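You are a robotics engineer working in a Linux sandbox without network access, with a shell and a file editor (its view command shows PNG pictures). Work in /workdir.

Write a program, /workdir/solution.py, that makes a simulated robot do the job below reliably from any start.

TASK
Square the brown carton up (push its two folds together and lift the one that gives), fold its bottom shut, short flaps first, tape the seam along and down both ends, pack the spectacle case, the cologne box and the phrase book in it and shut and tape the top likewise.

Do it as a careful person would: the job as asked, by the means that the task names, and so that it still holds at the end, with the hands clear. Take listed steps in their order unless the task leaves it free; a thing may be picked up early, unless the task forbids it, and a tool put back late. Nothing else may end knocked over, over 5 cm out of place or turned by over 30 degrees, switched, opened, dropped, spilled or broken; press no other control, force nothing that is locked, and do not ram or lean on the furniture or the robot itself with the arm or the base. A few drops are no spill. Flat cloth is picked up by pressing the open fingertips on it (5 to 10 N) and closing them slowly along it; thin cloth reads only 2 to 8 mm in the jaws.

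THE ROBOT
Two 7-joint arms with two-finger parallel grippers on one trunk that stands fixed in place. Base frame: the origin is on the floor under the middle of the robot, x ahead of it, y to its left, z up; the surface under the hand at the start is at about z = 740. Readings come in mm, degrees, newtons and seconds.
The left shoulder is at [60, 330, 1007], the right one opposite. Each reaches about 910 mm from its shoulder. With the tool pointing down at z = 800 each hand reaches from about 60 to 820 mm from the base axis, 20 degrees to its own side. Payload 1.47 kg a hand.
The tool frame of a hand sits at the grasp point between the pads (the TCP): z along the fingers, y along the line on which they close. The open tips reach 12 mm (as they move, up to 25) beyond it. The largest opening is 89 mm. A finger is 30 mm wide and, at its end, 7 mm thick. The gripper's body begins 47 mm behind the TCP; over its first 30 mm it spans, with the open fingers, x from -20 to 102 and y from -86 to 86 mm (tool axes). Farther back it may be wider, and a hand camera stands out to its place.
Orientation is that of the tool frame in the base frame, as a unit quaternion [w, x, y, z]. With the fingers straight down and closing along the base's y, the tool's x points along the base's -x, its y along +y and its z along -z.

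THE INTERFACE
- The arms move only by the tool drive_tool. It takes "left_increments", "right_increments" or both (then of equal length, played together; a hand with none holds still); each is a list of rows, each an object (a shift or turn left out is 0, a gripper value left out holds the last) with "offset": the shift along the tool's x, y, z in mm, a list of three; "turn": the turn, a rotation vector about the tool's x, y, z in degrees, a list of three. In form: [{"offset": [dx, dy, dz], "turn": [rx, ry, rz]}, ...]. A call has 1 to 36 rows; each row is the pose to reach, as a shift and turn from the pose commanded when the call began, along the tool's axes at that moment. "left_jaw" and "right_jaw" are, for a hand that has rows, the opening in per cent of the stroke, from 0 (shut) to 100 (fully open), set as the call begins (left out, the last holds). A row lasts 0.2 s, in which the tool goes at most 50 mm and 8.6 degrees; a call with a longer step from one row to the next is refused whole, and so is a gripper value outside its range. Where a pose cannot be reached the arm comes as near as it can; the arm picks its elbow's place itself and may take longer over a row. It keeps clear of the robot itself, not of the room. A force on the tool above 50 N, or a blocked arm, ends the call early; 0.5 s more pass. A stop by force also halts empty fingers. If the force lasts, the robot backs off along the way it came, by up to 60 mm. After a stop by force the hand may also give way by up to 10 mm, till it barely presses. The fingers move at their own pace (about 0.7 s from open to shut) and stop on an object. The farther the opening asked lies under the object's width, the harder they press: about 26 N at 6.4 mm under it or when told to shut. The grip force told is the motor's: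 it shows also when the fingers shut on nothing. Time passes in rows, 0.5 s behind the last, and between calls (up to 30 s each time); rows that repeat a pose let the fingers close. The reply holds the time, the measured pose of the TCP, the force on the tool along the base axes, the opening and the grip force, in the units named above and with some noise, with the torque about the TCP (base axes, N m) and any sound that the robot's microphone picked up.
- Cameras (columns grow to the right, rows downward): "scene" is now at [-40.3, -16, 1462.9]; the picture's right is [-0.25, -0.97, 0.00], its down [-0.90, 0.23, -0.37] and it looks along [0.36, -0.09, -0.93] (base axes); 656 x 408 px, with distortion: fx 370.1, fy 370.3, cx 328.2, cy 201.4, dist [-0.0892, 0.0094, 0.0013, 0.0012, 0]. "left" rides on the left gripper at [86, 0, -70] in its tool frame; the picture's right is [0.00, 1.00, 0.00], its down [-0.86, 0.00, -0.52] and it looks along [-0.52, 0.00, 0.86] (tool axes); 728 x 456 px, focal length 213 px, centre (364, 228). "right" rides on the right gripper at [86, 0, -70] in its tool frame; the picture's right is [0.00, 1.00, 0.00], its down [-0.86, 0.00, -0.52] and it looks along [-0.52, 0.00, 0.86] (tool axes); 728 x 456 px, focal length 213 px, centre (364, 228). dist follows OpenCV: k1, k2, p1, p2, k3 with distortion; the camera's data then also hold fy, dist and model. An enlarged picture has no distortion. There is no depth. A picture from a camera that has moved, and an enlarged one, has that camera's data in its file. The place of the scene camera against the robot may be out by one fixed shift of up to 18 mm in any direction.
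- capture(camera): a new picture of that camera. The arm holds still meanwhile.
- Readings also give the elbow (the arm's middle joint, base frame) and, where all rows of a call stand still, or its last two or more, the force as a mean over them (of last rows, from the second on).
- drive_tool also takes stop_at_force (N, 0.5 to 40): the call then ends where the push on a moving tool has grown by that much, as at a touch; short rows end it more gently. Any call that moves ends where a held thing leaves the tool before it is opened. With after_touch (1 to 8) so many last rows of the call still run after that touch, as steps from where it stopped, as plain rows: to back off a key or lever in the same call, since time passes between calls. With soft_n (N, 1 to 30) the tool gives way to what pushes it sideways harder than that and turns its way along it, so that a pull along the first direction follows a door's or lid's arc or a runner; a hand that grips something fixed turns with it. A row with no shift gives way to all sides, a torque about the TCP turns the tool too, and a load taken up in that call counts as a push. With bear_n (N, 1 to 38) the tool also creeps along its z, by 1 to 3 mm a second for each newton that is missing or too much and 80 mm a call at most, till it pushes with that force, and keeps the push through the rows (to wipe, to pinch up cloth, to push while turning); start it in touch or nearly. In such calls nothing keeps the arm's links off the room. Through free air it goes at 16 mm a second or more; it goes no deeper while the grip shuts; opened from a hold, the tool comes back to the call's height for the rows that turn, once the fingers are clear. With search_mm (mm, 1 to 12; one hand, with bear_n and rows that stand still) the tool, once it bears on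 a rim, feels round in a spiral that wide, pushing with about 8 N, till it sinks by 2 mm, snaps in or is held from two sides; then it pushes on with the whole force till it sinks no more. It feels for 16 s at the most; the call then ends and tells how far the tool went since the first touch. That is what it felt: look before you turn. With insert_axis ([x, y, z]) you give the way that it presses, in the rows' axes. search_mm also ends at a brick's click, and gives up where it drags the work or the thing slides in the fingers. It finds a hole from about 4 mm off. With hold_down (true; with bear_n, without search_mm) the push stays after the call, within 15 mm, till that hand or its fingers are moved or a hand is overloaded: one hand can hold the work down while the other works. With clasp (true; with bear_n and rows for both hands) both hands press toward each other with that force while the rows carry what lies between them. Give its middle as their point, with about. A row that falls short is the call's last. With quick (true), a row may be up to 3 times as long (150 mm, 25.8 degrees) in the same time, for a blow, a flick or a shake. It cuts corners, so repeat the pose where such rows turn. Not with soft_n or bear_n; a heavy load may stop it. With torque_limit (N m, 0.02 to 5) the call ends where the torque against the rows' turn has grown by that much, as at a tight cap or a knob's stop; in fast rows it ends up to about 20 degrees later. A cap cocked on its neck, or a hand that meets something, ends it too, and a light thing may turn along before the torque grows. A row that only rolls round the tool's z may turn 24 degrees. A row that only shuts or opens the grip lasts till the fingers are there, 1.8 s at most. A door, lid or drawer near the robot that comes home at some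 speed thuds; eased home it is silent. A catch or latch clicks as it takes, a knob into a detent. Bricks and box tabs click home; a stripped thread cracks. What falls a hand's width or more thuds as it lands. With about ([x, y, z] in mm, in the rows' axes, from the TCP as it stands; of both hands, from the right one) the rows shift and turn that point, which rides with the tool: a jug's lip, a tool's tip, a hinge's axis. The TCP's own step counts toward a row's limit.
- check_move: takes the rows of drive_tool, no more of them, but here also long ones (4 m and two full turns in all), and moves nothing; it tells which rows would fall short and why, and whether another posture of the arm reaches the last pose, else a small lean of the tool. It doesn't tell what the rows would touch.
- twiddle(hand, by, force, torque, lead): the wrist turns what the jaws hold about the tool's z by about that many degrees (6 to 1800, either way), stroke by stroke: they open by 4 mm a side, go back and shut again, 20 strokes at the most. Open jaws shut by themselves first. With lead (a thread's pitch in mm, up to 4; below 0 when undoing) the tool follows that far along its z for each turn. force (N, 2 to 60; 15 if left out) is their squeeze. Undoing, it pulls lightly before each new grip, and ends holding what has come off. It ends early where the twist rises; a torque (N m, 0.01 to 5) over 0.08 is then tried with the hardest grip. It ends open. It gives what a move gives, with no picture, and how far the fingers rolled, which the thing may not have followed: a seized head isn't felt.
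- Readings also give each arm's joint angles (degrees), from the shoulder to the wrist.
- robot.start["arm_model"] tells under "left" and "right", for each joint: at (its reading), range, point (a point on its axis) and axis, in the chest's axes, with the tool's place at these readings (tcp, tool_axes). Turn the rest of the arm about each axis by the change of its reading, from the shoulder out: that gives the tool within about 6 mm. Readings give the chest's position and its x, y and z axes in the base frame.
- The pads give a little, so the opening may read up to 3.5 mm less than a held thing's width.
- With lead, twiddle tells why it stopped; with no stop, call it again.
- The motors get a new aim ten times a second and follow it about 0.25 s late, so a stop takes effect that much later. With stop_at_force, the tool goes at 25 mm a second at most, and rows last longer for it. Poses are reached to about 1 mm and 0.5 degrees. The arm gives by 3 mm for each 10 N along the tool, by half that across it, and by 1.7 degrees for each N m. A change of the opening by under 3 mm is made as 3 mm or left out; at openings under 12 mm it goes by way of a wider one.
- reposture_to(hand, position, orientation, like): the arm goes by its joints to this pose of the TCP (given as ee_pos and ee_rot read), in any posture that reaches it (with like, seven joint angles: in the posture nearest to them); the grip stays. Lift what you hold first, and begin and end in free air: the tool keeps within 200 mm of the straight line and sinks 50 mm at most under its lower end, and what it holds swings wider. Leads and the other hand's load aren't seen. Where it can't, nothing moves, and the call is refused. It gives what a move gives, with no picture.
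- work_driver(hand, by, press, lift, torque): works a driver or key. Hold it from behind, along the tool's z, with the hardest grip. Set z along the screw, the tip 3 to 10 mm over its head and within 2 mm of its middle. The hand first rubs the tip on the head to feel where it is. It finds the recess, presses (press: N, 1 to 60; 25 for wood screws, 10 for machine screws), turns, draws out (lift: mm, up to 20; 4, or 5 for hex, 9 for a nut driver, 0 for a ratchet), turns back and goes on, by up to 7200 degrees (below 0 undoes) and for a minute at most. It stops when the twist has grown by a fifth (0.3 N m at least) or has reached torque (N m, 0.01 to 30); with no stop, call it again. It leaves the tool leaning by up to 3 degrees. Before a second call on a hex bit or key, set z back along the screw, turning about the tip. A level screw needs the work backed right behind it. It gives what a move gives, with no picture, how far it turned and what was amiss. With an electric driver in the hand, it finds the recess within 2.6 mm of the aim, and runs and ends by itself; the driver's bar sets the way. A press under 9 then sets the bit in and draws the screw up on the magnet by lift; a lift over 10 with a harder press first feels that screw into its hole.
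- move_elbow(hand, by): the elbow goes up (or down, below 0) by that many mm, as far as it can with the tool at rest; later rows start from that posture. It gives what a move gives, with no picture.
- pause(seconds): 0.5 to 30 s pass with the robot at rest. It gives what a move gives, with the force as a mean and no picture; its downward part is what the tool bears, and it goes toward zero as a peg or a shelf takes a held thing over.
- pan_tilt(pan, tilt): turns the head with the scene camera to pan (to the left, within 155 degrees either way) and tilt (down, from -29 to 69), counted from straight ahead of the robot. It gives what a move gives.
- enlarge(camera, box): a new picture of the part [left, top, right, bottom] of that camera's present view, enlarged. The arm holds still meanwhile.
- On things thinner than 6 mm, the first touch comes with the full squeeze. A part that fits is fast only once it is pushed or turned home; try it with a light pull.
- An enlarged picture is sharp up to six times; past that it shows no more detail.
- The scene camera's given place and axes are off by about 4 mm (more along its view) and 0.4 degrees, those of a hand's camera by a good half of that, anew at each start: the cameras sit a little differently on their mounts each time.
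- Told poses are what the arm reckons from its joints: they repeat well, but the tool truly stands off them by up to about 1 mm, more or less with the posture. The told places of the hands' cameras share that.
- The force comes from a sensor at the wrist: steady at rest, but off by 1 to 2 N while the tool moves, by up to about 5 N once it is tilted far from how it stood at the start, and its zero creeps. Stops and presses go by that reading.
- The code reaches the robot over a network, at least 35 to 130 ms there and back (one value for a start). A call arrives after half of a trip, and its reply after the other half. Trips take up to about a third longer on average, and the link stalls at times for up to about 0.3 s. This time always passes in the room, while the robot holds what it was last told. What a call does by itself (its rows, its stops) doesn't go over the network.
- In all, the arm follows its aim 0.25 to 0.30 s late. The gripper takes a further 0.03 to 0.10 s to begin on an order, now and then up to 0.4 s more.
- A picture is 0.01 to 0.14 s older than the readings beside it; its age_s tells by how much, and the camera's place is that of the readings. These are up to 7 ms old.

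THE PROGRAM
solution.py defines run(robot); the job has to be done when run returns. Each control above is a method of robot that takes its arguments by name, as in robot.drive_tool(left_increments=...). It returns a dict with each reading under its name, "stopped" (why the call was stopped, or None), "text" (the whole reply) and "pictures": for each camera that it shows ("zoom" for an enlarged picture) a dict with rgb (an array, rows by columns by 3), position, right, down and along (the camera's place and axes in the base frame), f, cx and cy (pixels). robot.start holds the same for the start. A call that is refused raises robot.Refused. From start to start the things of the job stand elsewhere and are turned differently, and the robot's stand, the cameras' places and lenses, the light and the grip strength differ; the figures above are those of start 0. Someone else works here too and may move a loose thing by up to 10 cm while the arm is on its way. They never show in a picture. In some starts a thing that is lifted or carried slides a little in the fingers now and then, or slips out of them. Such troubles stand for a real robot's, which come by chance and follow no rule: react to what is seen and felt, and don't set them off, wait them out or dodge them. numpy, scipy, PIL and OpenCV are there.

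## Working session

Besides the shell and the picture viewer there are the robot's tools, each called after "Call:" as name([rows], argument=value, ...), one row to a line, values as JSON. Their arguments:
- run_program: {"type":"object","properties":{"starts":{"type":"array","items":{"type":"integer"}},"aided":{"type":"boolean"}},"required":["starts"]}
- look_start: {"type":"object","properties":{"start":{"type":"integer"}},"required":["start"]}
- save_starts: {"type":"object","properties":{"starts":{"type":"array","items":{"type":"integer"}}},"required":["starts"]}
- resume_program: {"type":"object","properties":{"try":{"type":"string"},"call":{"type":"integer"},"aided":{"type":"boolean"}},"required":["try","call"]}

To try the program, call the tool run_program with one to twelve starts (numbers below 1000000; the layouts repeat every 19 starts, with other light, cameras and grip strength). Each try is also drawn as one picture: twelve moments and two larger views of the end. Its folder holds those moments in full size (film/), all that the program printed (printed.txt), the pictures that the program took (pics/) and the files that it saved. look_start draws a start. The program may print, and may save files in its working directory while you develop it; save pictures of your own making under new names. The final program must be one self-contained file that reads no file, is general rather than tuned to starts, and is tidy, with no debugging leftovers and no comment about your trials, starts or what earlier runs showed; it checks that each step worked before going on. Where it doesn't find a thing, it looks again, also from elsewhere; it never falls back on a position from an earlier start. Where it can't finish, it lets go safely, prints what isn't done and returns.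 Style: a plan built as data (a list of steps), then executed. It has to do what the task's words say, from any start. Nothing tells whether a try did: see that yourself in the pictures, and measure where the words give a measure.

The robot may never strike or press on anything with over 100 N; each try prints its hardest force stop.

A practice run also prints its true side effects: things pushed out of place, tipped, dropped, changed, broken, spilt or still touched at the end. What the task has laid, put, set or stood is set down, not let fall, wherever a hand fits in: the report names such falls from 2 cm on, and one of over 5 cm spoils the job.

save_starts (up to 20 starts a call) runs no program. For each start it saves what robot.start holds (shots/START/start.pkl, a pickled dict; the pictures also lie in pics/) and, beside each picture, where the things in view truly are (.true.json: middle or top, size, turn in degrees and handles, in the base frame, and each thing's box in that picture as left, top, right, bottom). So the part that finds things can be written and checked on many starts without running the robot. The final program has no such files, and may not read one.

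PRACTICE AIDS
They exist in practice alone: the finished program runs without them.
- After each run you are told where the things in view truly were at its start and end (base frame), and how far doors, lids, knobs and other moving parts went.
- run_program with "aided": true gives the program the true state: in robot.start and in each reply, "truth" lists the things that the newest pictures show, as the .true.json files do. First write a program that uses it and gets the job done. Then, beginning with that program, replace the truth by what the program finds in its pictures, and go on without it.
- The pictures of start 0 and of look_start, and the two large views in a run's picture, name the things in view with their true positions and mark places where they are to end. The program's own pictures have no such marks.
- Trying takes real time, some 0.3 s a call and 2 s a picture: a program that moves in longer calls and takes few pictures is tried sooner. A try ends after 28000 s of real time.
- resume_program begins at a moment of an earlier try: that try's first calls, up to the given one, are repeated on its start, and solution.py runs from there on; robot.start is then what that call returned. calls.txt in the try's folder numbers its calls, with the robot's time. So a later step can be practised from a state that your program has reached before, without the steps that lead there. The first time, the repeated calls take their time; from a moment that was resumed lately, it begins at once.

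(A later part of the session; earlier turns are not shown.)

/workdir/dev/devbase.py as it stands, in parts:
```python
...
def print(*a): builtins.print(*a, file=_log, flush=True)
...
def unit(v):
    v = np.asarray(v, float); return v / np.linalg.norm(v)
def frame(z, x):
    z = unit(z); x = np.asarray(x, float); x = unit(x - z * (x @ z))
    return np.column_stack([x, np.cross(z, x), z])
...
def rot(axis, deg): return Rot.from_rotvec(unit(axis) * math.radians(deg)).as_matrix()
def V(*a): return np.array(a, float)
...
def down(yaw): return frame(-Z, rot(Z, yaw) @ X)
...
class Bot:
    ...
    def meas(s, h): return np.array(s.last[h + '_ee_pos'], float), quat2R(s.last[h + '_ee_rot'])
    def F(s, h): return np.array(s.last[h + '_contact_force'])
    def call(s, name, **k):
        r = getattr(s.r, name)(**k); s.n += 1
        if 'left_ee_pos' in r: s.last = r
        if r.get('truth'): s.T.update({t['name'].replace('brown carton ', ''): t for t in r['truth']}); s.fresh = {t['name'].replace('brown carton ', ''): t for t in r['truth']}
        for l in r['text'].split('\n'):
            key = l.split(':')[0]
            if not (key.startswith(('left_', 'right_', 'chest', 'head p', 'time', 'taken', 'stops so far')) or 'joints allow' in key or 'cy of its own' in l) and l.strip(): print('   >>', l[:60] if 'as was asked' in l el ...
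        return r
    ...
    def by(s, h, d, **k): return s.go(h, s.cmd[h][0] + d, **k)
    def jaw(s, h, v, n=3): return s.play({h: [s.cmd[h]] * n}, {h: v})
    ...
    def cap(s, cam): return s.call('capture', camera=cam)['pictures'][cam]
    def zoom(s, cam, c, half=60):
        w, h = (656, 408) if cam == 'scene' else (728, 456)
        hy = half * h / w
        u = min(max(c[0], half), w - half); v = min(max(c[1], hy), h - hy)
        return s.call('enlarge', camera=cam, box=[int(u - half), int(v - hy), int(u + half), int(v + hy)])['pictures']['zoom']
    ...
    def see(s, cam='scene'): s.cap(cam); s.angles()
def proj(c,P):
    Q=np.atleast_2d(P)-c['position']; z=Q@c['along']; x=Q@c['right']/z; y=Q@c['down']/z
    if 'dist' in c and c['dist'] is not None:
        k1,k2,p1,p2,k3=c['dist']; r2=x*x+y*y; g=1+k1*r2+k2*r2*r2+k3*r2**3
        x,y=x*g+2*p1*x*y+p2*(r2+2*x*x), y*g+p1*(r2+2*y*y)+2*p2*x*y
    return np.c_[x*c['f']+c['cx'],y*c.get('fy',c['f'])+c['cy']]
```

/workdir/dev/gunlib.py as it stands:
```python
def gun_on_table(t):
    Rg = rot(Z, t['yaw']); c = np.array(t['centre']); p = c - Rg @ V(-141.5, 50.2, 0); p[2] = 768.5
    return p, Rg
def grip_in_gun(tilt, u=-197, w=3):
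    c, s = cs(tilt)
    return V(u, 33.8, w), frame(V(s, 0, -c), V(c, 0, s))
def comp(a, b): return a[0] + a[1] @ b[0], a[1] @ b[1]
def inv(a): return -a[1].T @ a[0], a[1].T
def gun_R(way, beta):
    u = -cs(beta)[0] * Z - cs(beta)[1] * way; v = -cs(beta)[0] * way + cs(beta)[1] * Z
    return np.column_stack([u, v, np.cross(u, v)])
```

```bash
cd /workdir && cat > dev/e12.py <<'EOF'
def run(robot):
    b = Bot(robot); b.tq = True; b.verbose = False; C = V(397, -61, 909.5); e1 = rot(Z, -2) @ Y; e2 = np.cross(e1, Z); g = grip_in_gun(45)
    b.by('left', -7 * Z)
    def at(s, z, beta): return comp((C + s * e1 + z * Z, gun_R(-e1, beta)), g)
    def look():
        b.zoom('scene', proj(b.cap('scene'), C - 100 * e1)[0], 70)
    def go(s, z, beta, step=3):
        b.go('right', *at(s, z, beta), step=step, turn=3)
        p, R = comp(b.meas('right'), inv(g)); d = p - C; print((s, z, beta), 'roller', np.round([d @ e1, d @ e2, d[2]], 1), 'F', b.F('right'), b.last['right_torque'][0])
    go(-105, 9, 45); go(-112, 10, 55); go(-118, 4, 55); go(-114, -5, 55); go(-113, -30, 55); go(-113, -45, 55); go(-114, -60, 55)
    for be in (45, 40, 35, 30): go(-116, -60, be)
    look(); b.see()
    for s in (-130, -150, -170, -190, -210, -230, -250): go(s, -60, 40, 10)
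    go(-260, 100, 40, 20); b.by('left', 30 * Z, step=3); b.by('left', 200 * Z)
    # gun back
    G = (V(464, -446, 768.5) - rot(Z, 10) @ V(-141.5, 50.2, 0), rot(Z, 10)); p, R = comp(G, g)
    b.go('right', p + 250 * Z, R); b.go('right', p + 12 * Z, step=20); b.go('right', p - 5 * Z, step=2, stop_at_force=3); b.jaw('right', 70); b.by('right', 250 * Z); b.see(); print(b.T['red tape gun'])
    b.go('left', V(330, 60, 1050), down(-90))
    c = b.cap('scene'); d = unit(V(330, -200, 1150) - c['position']); R = frame(unit(np.cross(d, c['right'])) * np.sign(-np.cross(d, c['right'])[2]), d)
    b.go('right', V(330, -200, 1150), R); print(b.meas('right'))
    for j in (0, 62, 72, 100):
        b.jaw('right', j, 5); print(b.last['right_width']); b.zoom('scene', proj(c, V(330, -200, 1150) - 45 * R[:, 2])[0], 100)
    b.go('right', V(400, -400, 1100), down(0)); b.go('left', V(330, 60, 1150), down(0))
    b.call('pan_tilt', pan=25, tilt=50); b.cap('scene'); b.cap('left')
    b.call('pan_tilt', pan=-50, tilt=50); b.cap('scene'); b.call('pan_tilt', pan=-15, tilt=55)
EOF
cat dev/devbase.py dev/aik.py dev/gunlib.py dev/e12.py > solution.py
```

```text
(no output)
```

Call:
resume_program(try="020_start1", call=168, aided=true)

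```text
start 1: the program ran to its end; ended at 352 s after 32 calls; force stops 0; side effects: none; picture: runs/023_start1/film.png
truly, at the start (base frame, mm): brown carton middle [390.0, -40.0, 742.0], turned -90.0 degrees; spectacle case middle [370.0, 235.0, 757.0], turned -2.0 degrees; brown carton inside top [348.0, -40.0, 813.0], turned -90.0 degrees; cologne box middle [584.0, 142.0, 758.0], turned -100.0 degrees; phrase book middle [579.0, 252.0, 753.0], turned -113.0 degrees; brown carton back top flap middle [474.0, -180.0, 751.0], turned to 0.0 degrees (shut 90.0, open 0.0); brown carton back wall middle [390.0, -180.0, 751.0], turned to 178.0 degrees (shut 90.0, open 0.0); brown carton front top flap middle [474.0, -40.0, 742.0], turned to 0.0 degrees (shut 90.0, open 0.0); brown carton back bottom flap middle [306.0, -180.0, 751.0], turned to 0.0 degrees (shut 90.0, open 0.0); brown carton left top flap middle [470.0, -5.0, 748.0], turned to 0.0 degrees (shut 90.0, open 0.0); brown carton left wall middle [390.0, -5.0, 748.0], turned to 2.0 degrees (shut 90.0, open 0.0); brown carton front bottom flap middle [306.0, -40.0, 742.0], turned to 0.0 degrees (shut 90.0, open 0.0); brown carton left bottom flap middle [310.0, -5.0, 748.0], turned to 0.0 degrees (shut 90.0, open 0.0); carton leaflet middle [759.0, -110.0, 873.0], turned -90.0 degrees; red tape gun middle [464.0, -446.0, 769.0], turned 10.0 degrees; grey paperback book middle [730.0, 470.0, 1055.0], turned -84.0 degrees
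truly, at the end (base frame, mm): brown carton middle [330.0, -50.0, 859.0], turned -89.0 degrees; spectacle case middle [370.0, 235.0, 757.0], turned -2.0 degrees; brown carton inside top [401.0, -48.0, 901.0], turned -89.0 degrees; cologne box middle [584.0, 142.0, 758.0], turned -100.0 degrees; phrase book middle [579.0, 252.0, 753.0], turned -113.0 degrees; brown carton left bottom flap middle [400.0, 22.0, 903.0], turned to 90.0 degrees (shut 90.0, open 0.0); brown carton front bottom flap middle [365.0, -49.0, 907.0], turned to 90.3 degrees (shut 90.0, open 0.0); brown carton back bottom flap middle [438.0, -49.0, 907.0], turned to 90.3 degrees (shut 90.0, open 0.0); brown carton left wall middle [399.0, 58.0, 859.0], turned to 89.5 degrees (shut 90.0, open 0.0); brown carton right bottom flap middle [403.0, -120.0, 903.0], turned to 90.0 degrees (shut 90.0, open 0.0); red tape gun middle [464.0, -450.0, 769.0], turned 11.0 degrees; brown carton back wall middle [473.0, -48.0, 859.0], turned to 90.5 degrees (shut 90.0, open 0.0); brown carton right wall middle [404.0, -156.0, 859.0], turned to 89.5 degrees (shut 90.0, open 0.0); brown carton left top flap middle [399.0, 58.0, 779.0], turned to 0.0 degrees (shut 90.0, open 0.0); brown carton front top flap middle [330.0, -50.0, 775.0], turned to -0.1 degrees (shut 90.0, open 0.0); brown carton back top flap middle [473.0, -48.0, 775.0], turned to 0.9 degrees (shut 90.0, open 0.0)
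truly, parts that move: brown carton back top flap turns from 90 (shut) to 0 (open) degrees: 0 at the start, 0 to 0.9 on the way, 0.9 at the end; brown carton back wall turns from 90 (shut) to 0 (open) degrees: 178 at the start, 90.5 to 178 on the way, 90.5 at the end; brown carton front top flap turns from 90 (shut) to 0 (open) degrees: 0 at the start, -2.8 to 0 on the way, -0.1 at the end; brown carton back bottom flap turns from 90 (shut) to 0 (open) degrees: 0 at the start, 0 to 90.3 on the way, 90.3 at the end; brown carton left top flap turns from 90 (shut) to 0 (open) degrees: 0 at the start, 0 to 0 on the way, 0 at the end; brown carton left wall turns from 90 (shut) to 0 (open) degrees: 2 at the start, 2 to 89.5 on the way, 89.5 at the end; brown carton front bottom flap turns from 90 (shut) to 0 (open) degrees: 0 at the start, 0 to 90.3 on the way, 90.3 at the end; brown carton left bottom flap turns from 90 (shut) to 0 (open) degrees: 0 at the start, 0 to 90 on the way, 90 at the end
```

```bash
cd /workdir && dev/r 3 600 210-300; tail -2 runs/023*/calls.txt
```

```text
21:19:16
runs/023_start1
   >> stopped in row 1 (left hand): the held thing left the tool; the commanded pose is now the measured one
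(-105, 9, 45) roller [-103.1   -0.4   12. ] F [0.1 1.  2.2] 0.45
(-112, 10, 55) roller [-112.9   -0.1    8.9] F [ 0.5  0.6 -4.2] -0.35
(-118, 4, 55) roller [-118.7   -0.9    3.8] F [-0.1 -0.4 -2.7] -0.24
(-114, -5, 55) roller [-117.5   -0.7   -7.3] F [-0.1 -1.5 -4.1] -0.63
(-113, -30, 55) roller [-117.4   -0.3  -32.6] F [ 0.1 -2.2 -3.9] -0.74
(-113, -45, 55) roller [-117.4    0.7  -47.9] F [ 0.6 -1.8 -4.2] -0.82
(-114, -60, 55) roller [-117.1   -0.2  -62.2] F [ 0.  -1.5 -4.1] -0.63
(-116, -60, 45) roller [-117.3   -0.   -60.3] F [ 0.3  0.1 -4.5] -0.47
   >> heard: snap
(-116, -60, 40) roller [-118.2    0.   -60.8] F [-0.1 -1.6 -5.4] -0.57
(-116, -60, 35) roller [-122.7    2.8  -60.6] F [ 0.8 -5.1 -1.7] -0.78
(-116, -60, 30) roller [-119.5    0.8  -60.1] F [ 0.4 -2.9 -1.8] -0.54
   wall 89 89 | B lrfb 90 90 90 90 | T 0 0 -1 ? ([331.0, -49.0, 859.0], -89.0, 90)
(-130, -60, 40) roller [-131.6   -0.4  -60.9] F [ 0.1  0.6 -4.4] -0.33
(-150, -60, 40) roller [-152.    -0.3  -60.4] F [ 0.   0.9 -4. ] -0.37
(-170, -60, 40) roller [-172.1    0.4  -60.6] F [ 0.4  0.7 -4.6] -0.3
(-190, -60, 40) roller [-192.3    0.6  -60.2] F [ 0.2  1.  -4.3] -0.35
(-210, -60, 40) roller [-211.4   -0.8  -60.1] F [ 0.4  0.9 -5.1] -0.29
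(-230, -60, 40) roller [-231.8   -0.9  -60.6] F [ 0.2  0.6 -4.7] -0.29
(-250, -60, 40) roller [-251.6   -0.7  -59.8] F [ 0.6  1.1 -4.3] -0.36
(-260, 100, 40) roller [-260.2   -0.9  100.1] F [ 0.2  1.  -4.4] -0.34
   >> stopped in row 6 (right hand): the force on the tool changed
   wall 89 89 | B lrfb 90 90 90 90 | T 0 0 0 ? ([330.0, -50.0, 859.0], -89.0, 90)
{'name': 'red tape gun', 'centre': [464.0, -450.0, 769.0], 'size': [307.0, 125.0, 58.0], 'yaw': 11.0, 'tilt': 0, 'foot_top_z': [740.0, 798.0], 'handles': [[376.0, -486.0, 769.0]]}
   >> left hand out of reach, approached as far as the arm can: row 13 (row 13: joint 7 at its end (1 is at the shoulder); short by 4.0 mm and 5.0 degrees)
SHORT left
199 347.9 s capture
200 351.9 s drive_tool
```

View /tmp/s.png

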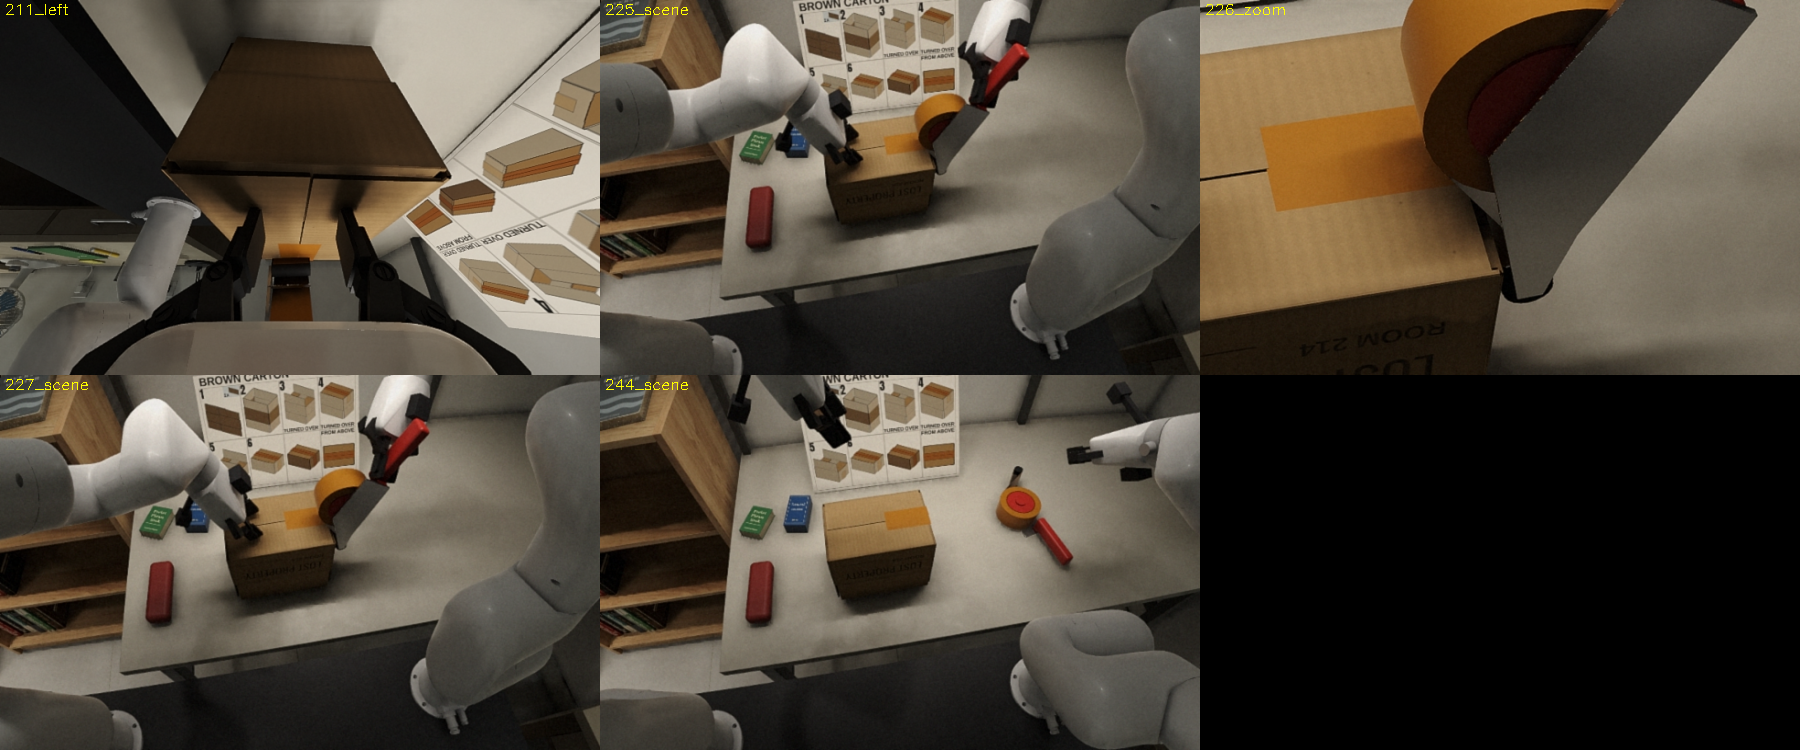

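```bash
cd /workdir
cat > dev/e12.py <<'EOF'
def run(robot):
    b = Bot(robot); b.verbose = False
    b.go('left', V(330, 160, 1150), down(90)); b.go('left', V(330, 160, 1150), down(0))
    c = b.cap('scene'); d = unit(V(330, -200, 1150) - c['position']); R = frame(unit(np.cross(d, c['right'])) * np.sign(-np.cross(d, c['right'])[2]), d)
    b.go('right', V(330, -200, 1150), R); print(b.last['right_ee_pos'], b.last['right_ee_rot'])
    for j in (0, 62, 72, 100):
        b.jaw('right', j, 5); print(b.last['right_width']); b.zoom('scene', proj(c, V(330, -200, 1150) - 45 * R[:, 2])[0], 100)
    b.go('right', V(400, -400, 1100), down(0))
    b.call('pan_tilt', pan=25, tilt=50); b.cap('scene'); b.cap('left')
    b.call('pan_tilt', pan=-50, tilt=50); b.cap('scene'); b.call('pan_tilt', pan=-15, tilt=55)
EOF
cat dev/devbase.py dev/aik.py dev/gunlib.py dev/e12.py > solution.py
```

```text
(no output)
```

Call:
resume_program(try="023_start1", call=200, aided=true)

```text
start 1: the program ran to its end; ended at 377 s after 19 calls; force stops 0; side effects: none; picture: runs/024_start1/film.png
truly, at the start (base frame, mm): brown carton middle [390.0, -40.0, 742.0], turned -90.0 degrees; spectacle case middle [370.0, 235.0, 757.0], turned -2.0 degrees; brown carton inside top [348.0, -40.0, 813.0], turned -90.0 degrees; cologne box middle [584.0, 142.0, 758.0], turned -100.0 degrees; phrase book middle [579.0, 252.0, 753.0], turned -113.0 degrees; brown carton back top flap middle [474.0, -180.0, 751.0], turned to 0.0 degrees (shut 90.0, open 0.0); brown carton back wall middle [390.0, -180.0, 751.0], turned to 178.0 degrees (shut 90.0, open 0.0); brown carton front top flap middle [474.0, -40.0, 742.0], turned to 0.0 degrees (shut 90.0, open 0.0); brown carton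 back bottom flap middle [306.0, -180.0, 751.0], turned to 0.0 degrees (shut 90.0, open 0.0); brown carton left top flap middle [470.0, -5.0, 748.0], turned to 0.0 degrees (shut 90.0, open 0.0); brown carton left wall middle [390.0, -5.0, 748.0], turned to 2.0 degrees (shut 90.0, open 0.0); brown carton front bottom flap middle [306.0, -40.0, 742.0], turned to 0.0 degrees (shut 90.0, open 0.0); brown carton left bottom flap middle [310.0, -5.0, 748.0], turned to 0.0 degrees (shut 90.0, open 0.0); carton leaflet middle [759.0, -110.0, 873.0], turned -90.0 degrees; red tape gun middle [464.0, -446.0, 769.0], turned 10.0 degrees; grey paperback book middle [730.0, 470.0, 1055.0], turned -84.0 degrees
truly, at the end (base frame, mm): brown carton middle [330.0, -50.0, 859.0], turned -89.0 degrees; spectacle case middle [370.0, 235.0, 757.0], turned -2.0 degrees; brown carton inside top [401.0, -48.0, 901.0], turned -89.0 degrees; cologne box middle [584.0, 142.0, 758.0], turned -100.0 degrees; phrase book middle [579.0, 252.0, 753.0], turned -113.0 degrees; brown carton left bottom flap middle [400.0, 22.0, 903.0], turned to 90.0 degrees (shut 90.0, open 0.0); brown carton left wall middle [399.0, 58.0, 859.0], turned to 89.5 degrees (shut 90.0, open 0.0); brown carton front bottom flap middle [365.0, -49.0, 907.0], turned to 90.3 degrees (shut 90.0, open 0.0); brown carton back bottom flap middle [438.0, -49.0, 907.0], turned to 90.3 degrees (shut 90.0, open 0.0); brown carton right bottom flap middle [403.0, -120.0, 903.0], turned to 90.0 degrees (shut 90.0, open 0.0); brown carton right wall middle [404.0, -156.0, 859.0], turned to 89.5 degrees (shut 90.0, open 0.0); red tape gun middle [464.0, -450.0, 769.0], turned 11.0 degrees; brown carton back wall middle [473.0,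 -48.0, 859.0], turned to 90.5 degrees (shut 90.0, open 0.0); brown carton left top flap middle [399.0, 58.0, 779.0], turned to 0.0 degrees (shut 90.0, open 0.0); brown carton right top flap middle [404.0, -155.0, 779.0], turned to 0.5 degrees (shut 90.0, open 0.0); brown carton front top flap middle [330.0, -50.0, 775.0], turned to -0.1 degrees (shut 90.0, open 0.0)
truly, parts that move: brown carton back top flap turns from 90 (shut) to 0 (open) degrees: 0 at the start, 0 to 0 on the way, 0 at the end; brown carton back wall turns from 90 (shut) to 0 (open) degrees: 178 at the start, 90.5 to 178 on the way, 90.5 at the end; brown carton front top flap turns from 90 (shut) to 0 (open) degrees: 0 at the start, -2.8 to 0 on the way, -0.1 at the end; brown carton back bottom flap turns from 90 (shut) to 0 (open) degrees: 0 at the start, 0 to 90.3 on the way, 90.3 at the end; brown carton left top flap turns from 90 (shut) to 0 (open) degrees: 0 at the start, 0 to 0 on the way, 0 at the end; brown carton left wall turns from 90 (shut) to 0 (open) degrees: 2 at the start, 2 to 89.5 on the way, 89.5 at the end; brown carton front bottom flap turns from 90 (shut) to 0 (open) degrees: 0 at the start, 0 to 90.3 on the way, 90.3 at the end; brown carton left bottom flap turns from 90 (shut) to 0 (open) degrees: 0 at the start, 0 to 90 on the way, 90 at the end
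```

```bash
cd /workdir && dev/r 3 600 245-300; tail -2 runs/024*/calls.txt
```

```text
21:21:35
runs/024_start1
[329.8, -200.7, 1151.2] [0.013, 0.919, -0.193, -0.345]
0.0
54.7
63.6
88.7
218 375.9 s capture
219 377.4 s pan_tilt
```

View /tmp/s.png

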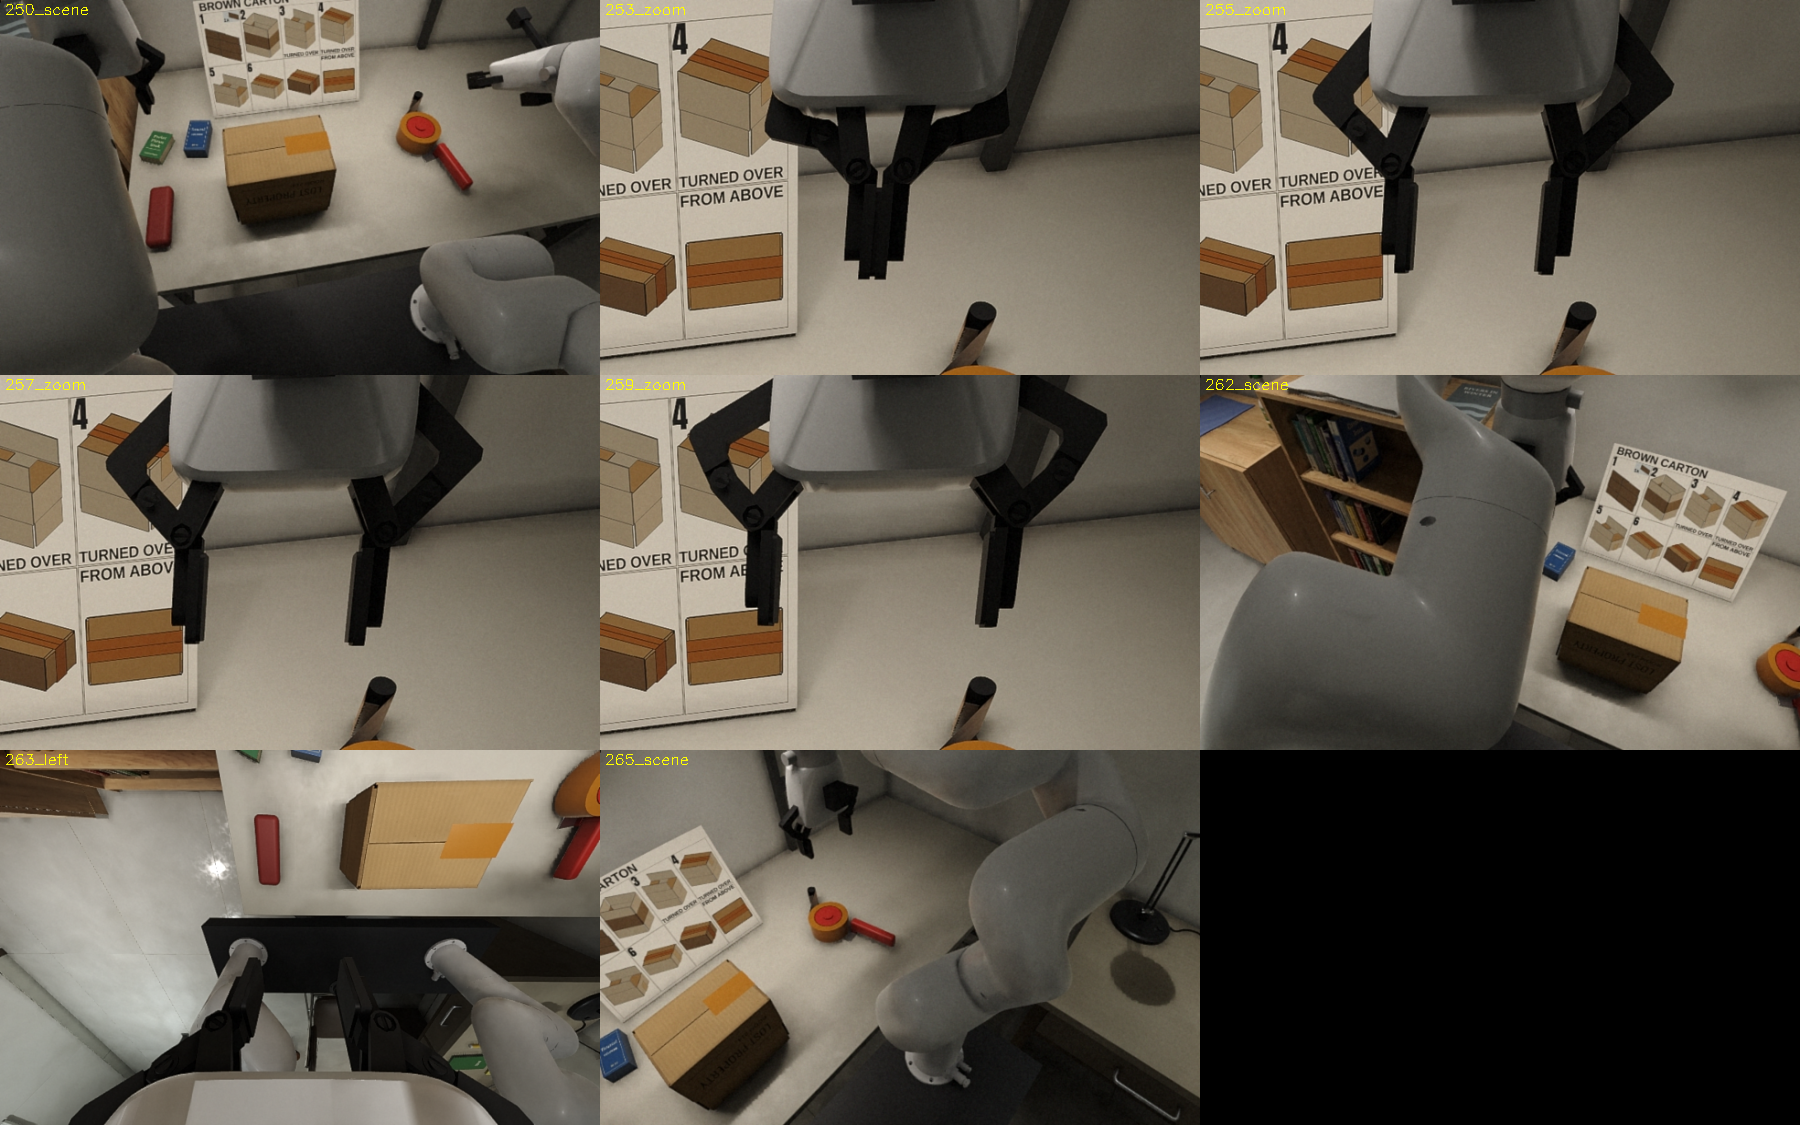

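```bash
cd /workdir && ls dev runs && cat dev/devbase.py
```

```text
dev:
aik.py
base.py
devbase.py
e1.py
e10.py
e11.py
e12.py
e2.py
e3.py
e4.py
e5.py
e6.py
e7.py
e8.py
e9.py
gunlib.py
kin.py
pic.py
r
sq_exp.py
topview.py

runs:
002_start3
003_start3
004_start1
005_start1
006_start1
007_start1
008_start1
009_start1
010_start1
011_start1
012_start1
013_start1
014_start1
015_start1
016_start1
017_start1
018_start1
019_start1
020_start1
021_start1
022_start1
023_start1
024_start1
import json, math, time
import numpy as np
from scipy.spatial.transform import Rotation as Rot
_log = open('log.txt', 'w')
import builtins
def print(*a): builtins.print(*a, file=_log, flush=True)
np.set_printoptions(precision=1, suppress=True, linewidth=170)
def unit(v):
    v = np.asarray(v, float); return v / np.linalg.norm(v)
def frame(z, x):
    z = unit(z); x = np.asarray(x, float); x = unit(x - z * (x @ z))
    return np.column_stack([x, np.cross(z, x), z])
def quat2R(q): return Rot.from_quat([q[1], q[2], q[3], q[0]]).as_matrix()
def R2quat(R):
    q = Rot.from_matrix(R).as_quat(); return [float(q[3]), float(q[0]), float(q[1]), float(q[2])]
def rot(axis, deg): return Rot.from_rotvec(unit(axis) * math.radians(deg)).as_matrix()
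def V(*a): return np.array(a, float)
X, Y, Z = np.eye(3)
def cs(a): return math.cos(math.radians(a)), math.sin(math.radians(a))
def down(yaw): return frame(-Z, rot(Z, yaw) @ X)
def skew(a): return np.array([[0,-a[2],a[1]],[a[2],0,-a[0]],[-a[1],a[0],0.]])
class Arm:
    def __init__(s, h):
        sg = 1 if h == 'left' else -1
        s.rng = np.array([[-175.0, 175.0], [-116.0, 118.0], [-175.0, 175.0], [-3.0, 181.0], [-175.0, 175.0], [-95.0, 178.0], [-175.0, 175.0]])
        s.pt = np.array([[60, 0, 1007], [60, 0, 1007], [60, 0, 1300], [112.5, 0, 1300], [35, 0, 1642.5], [35, 0, 1642.5], [-41, 0, 1739.5]]) + [0, 330 * sg, 0]
        s.ax = np.array([-sg * Z, Y, -sg * Z, Y, -sg * Z, Y, -sg * Z]); s.tcp = V(-41, 330 * sg, 1889.4); s.R0 = np.diag([-1., -1, 1])
        s.K = [skew(a) for a in s.ax]; s.K2 = [k @ k for k in s.K]
    def fk(s,q):
        R=np.eye(3); t=np.zeros(3); P=np.empty((7,3)); A=np.empty((7,3))
        for i in range(7):
            P[i]=R@s.pt[i]+t; A[i]=R@s.ax[i]
            a=math.radians(q[i]); Ri=np.eye(3)+math.sin(a)*s.K[i]+(1-math.cos(a))*s.K2[i]
            t=t+R@(s.pt[i]-Ri@s.pt[i]); R=R@Ri
        return R@s.tcp+t,R@s.R0,P,A
    def ik(s,p,R,q,n=200,margin=2):
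        q=np.array(q,float); lo=s.rng[:,0]+margin; hi=s.rng[:,1]-margin
        for _ in range(n):
            pp,RR,P,A=s.fk(q)
            e=np.r_[p-pp,300*Rot.from_matrix(R@RR.T).as_rotvec()]
            if np.linalg.norm(e)<0.3: break
            J=np.vstack([np.cross(A,pp-P).T,300*A.T])
            w=np.ones(7)
            for _ in range(3):
                Jw=J*w; dq=np.degrees(w*(Jw.T@np.linalg.solve(Jw@Jw.T+100*np.eye(6),e)))
                bad=((q+dq>hi)&(q>hi-1e-3))|((q+dq<lo)&(q<lo+1e-3))
                if not bad.any(): break
                w[bad]=0
            q=np.clip(q+dq*min(1,15/max(1e-9,np.abs(dq).max())),lo,hi)
        return q,np.linalg.norm(e)
    def follow(s,poses,q):
        out=[];worst=0
        for p,R in poses:
            q,e=s.ik(p,R,q,60); out.append(q); worst=max(worst,e)
        return np.array(out),worst
ARM = {h: Arm(h) for h in ('left', 'right')}
def look_pose(target, d, dist, up):
    cam = frame(d, up)
    along_t = np.array([-0.517, 0, 0.856]); up_t = np.array([0.856, 0, 0.517])
    Rt = np.column_stack([up_t, np.cross(along_t, up_t), along_t])
    R = Rot.from_matrix(cam @ Rt.T).as_matrix()
    c = np.asarray(target, float) - unit(d) * dist
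    return c - R @ np.array([86, 0, -70.]), R
def line(a, b, step=40, turn=8):
    (p0, R0), (p1, R1) = a, b
    rv = Rot.from_matrix(R0.T @ R1).as_rotvec()
    n = max(1, math.ceil(max(np.linalg.norm(p1 - p0) / step, np.degrees(np.linalg.norm(rv)) / turn)))
    return [(p0 + (p1 - p0) * i / n, R0 @ Rot.from_rotvec(rv * i / n).as_matrix()) for i in range(1, n + 1)]
class Bot:
    def __init__(s, robot):
        s.r = robot; s.last = robot.start; s.T = {}; s.n = 0; s.verbose = True; s.strict = True; s.tq = False
        if 'left_ee_pos' not in s.last: s.call('pause', seconds=0.5)
        s.cmd = {h: s.meas(h) for h in ('left', 'right')}
    def meas(s, h): return np.array(s.last[h + '_ee_pos'], float), quat2R(s.last[h + '_ee_rot'])
    def F(s, h): return np.array(s.last[h + '_contact_force'])
    def call(s, name, **k):
        r = getattr(s.r, name)(**k); s.n += 1
        if 'left_ee_pos' in r: s.last = r
        if r.get('truth'): s.T.update({t['name'].replace('brown carton ', ''): t for t in r['truth']}); s.fresh = {t['name'].replace('brown carton ', ''): t for t in r['truth']}
        for l in r['text'].split('\n'):
            key = l.split(':')[0]
            if not (key.startswith(('left_', 'right_', 'chest', 'head p', 'time', 'taken', 'stops so far')) or 'joints allow' in key or 'cy of its own' in l) and l.strip(): print('   >>', l[:60] if 'as was asked' in l else l[:250])
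        return r
    def rows(s, h, poses):
        p0, R0 = s.cmd[h]
        return [{'offset': [float(v) for v in R0.T @ (p - p0)], 'turn': [float(v) for v in Rot.from_matrix(R0.T @ R).as_rotvec(degrees=True)]} for p, R in poses]
    def play(s, paths, jaw=None, **k):
        n = max(len(p) for p in paths.values())
        paths = {h: p + [p[-1]] * (n - len(p)) for h, p in paths.items()}
        for i in range(0, n, 36):
            a = {h + '_increments': s.rows(h, p[i:i + 36]) for h, p in paths.items()}
            if jaw and i == 0: a.update({h + '_jaw': v for h, v in jaw.items()})
            r = s.call('drive_tool', **a, **k)
            for h, p in paths.items(): s.cmd[h] = p[i:i + 36][-1]
            if r['stopped']:
                for h in s.cmd: s.cmd[h] = s.meas(h)
                break
        if s.verbose:
            for h in paths: s.show(h)
        for h in paths:
            m = s.meas(h)
            if np.linalg.norm(m[0] - s.cmd[h][0]) > 20 or Rot.from_matrix(m[1].T @ s.cmd[h][1]).magnitude() > .15:
                print('SHORT', h); s.cmd[h] = m
                if s.strict: raise SystemExit
        return s.last
    def show(s, h, tag=''):
        m = s.meas(h); p, R = s.cmd[h]; r = s.last
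        e = np.degrees(Rot.from_matrix(m[1].T @ R).magnitude())
        print(f'{s.n}{tag} {h[0]}', m[0].round(1), 'e', (m[0] - p).round(1), f'{e:.1f}', 'F', s.F(h), *(['T', np.array(r[h + '_torque']).round(2).tolist()] if s.tq else []), 'w', r[h + '_width'], *(['q', np.array(r[h + '_joint angles']).astype(int)] if e > 3 or np.linalg.norm(m[0]-p) > 6 else []))
    def go(s, h, p=None, R=None, step=40, jaw=None, turn=8, **k):
        p = s.cmd[h][0] if p is None else np.asarray(p, float); R = s.cmd[h][1] if R is None else R
        return s.play({h: line(s.cmd[h], (p, R), step, turn)}, None if jaw is None else {h: jaw}, **k)
    def by(s, h, d, **k): return s.go(h, s.cmd[h][0] + d, **k)
    def jaw(s, h, v, n=3): return s.play({h: [s.cmd[h]] * n}, {h: v})
    def repost(s, h, p, R, seed=(0, 0, 0, 110, 0, 70, 0)):
        p = np.asarray(p, float)
        q, e = ARM[h].ik(p, R, seed)
        s.call('reposture_to', hand=h, position=[float(v) for v in p], orientation=R2quat(R), like=[float(v) for v in q])
        s.cmd[h] = (p, R)
        if s.verbose: s.show(h, 'R'); print('     q', np.array(s.last[h + '_joint angles']).astype(int), q.astype(int))
    def cap(s, cam): return s.call('capture', camera=cam)['pictures'][cam]
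    def zoom(s, cam, c, half=60):
        w, h = (656, 408) if cam == 'scene' else (728, 456)
        hy = half * h / w
        u = min(max(c[0], half), w - half); v = min(max(c[1], hy), h - hy)
        return s.call('enlarge', camera=cam, box=[int(u - half), int(v - hy), int(u + half), int(v + hy)])['pictures']['zoom']
    def angles(s):
        g = lambda n: str(int(s.fresh[n]['now'])) if n in s.fresh else '?'
        print('   wall', g('left wall'), g('right wall'), '| B lrfb', *[g(w + ' bottom flap') for w in ('left', 'right', 'front', 'back')], '| T', *[g(w + ' top flap') for w in ('left', 'right', 'front', 'back')], *[(t['centre'], t['yaw'], t['tilt']) for n, t in s.fresh.items() if n == 'brown carton'])
    def see(s, cam='scene'): s.cap(cam); s.angles()
def proj(c,P):
    Q=np.atleast_2d(P)-c['position']; z=Q@c['along']; x=Q@c['right']/z; y=Q@c['down']/z
    if 'dist' in c and c['dist'] is not None:
        k1,k2,p1,p2,k3=c['dist']; r2=x*x+y*y; g=1+k1*r2+k2*r2*r2+k3*r2**3
        x,y=x*g+2*p1*x*y+p2*(r2+2*x*x), y*g+p1*(r2+2*y*y)+2*p2*x*y
    return np.c_[x*c['f']+c['cx'],y*c.get('fy',c['f'])+c['cy']]
```

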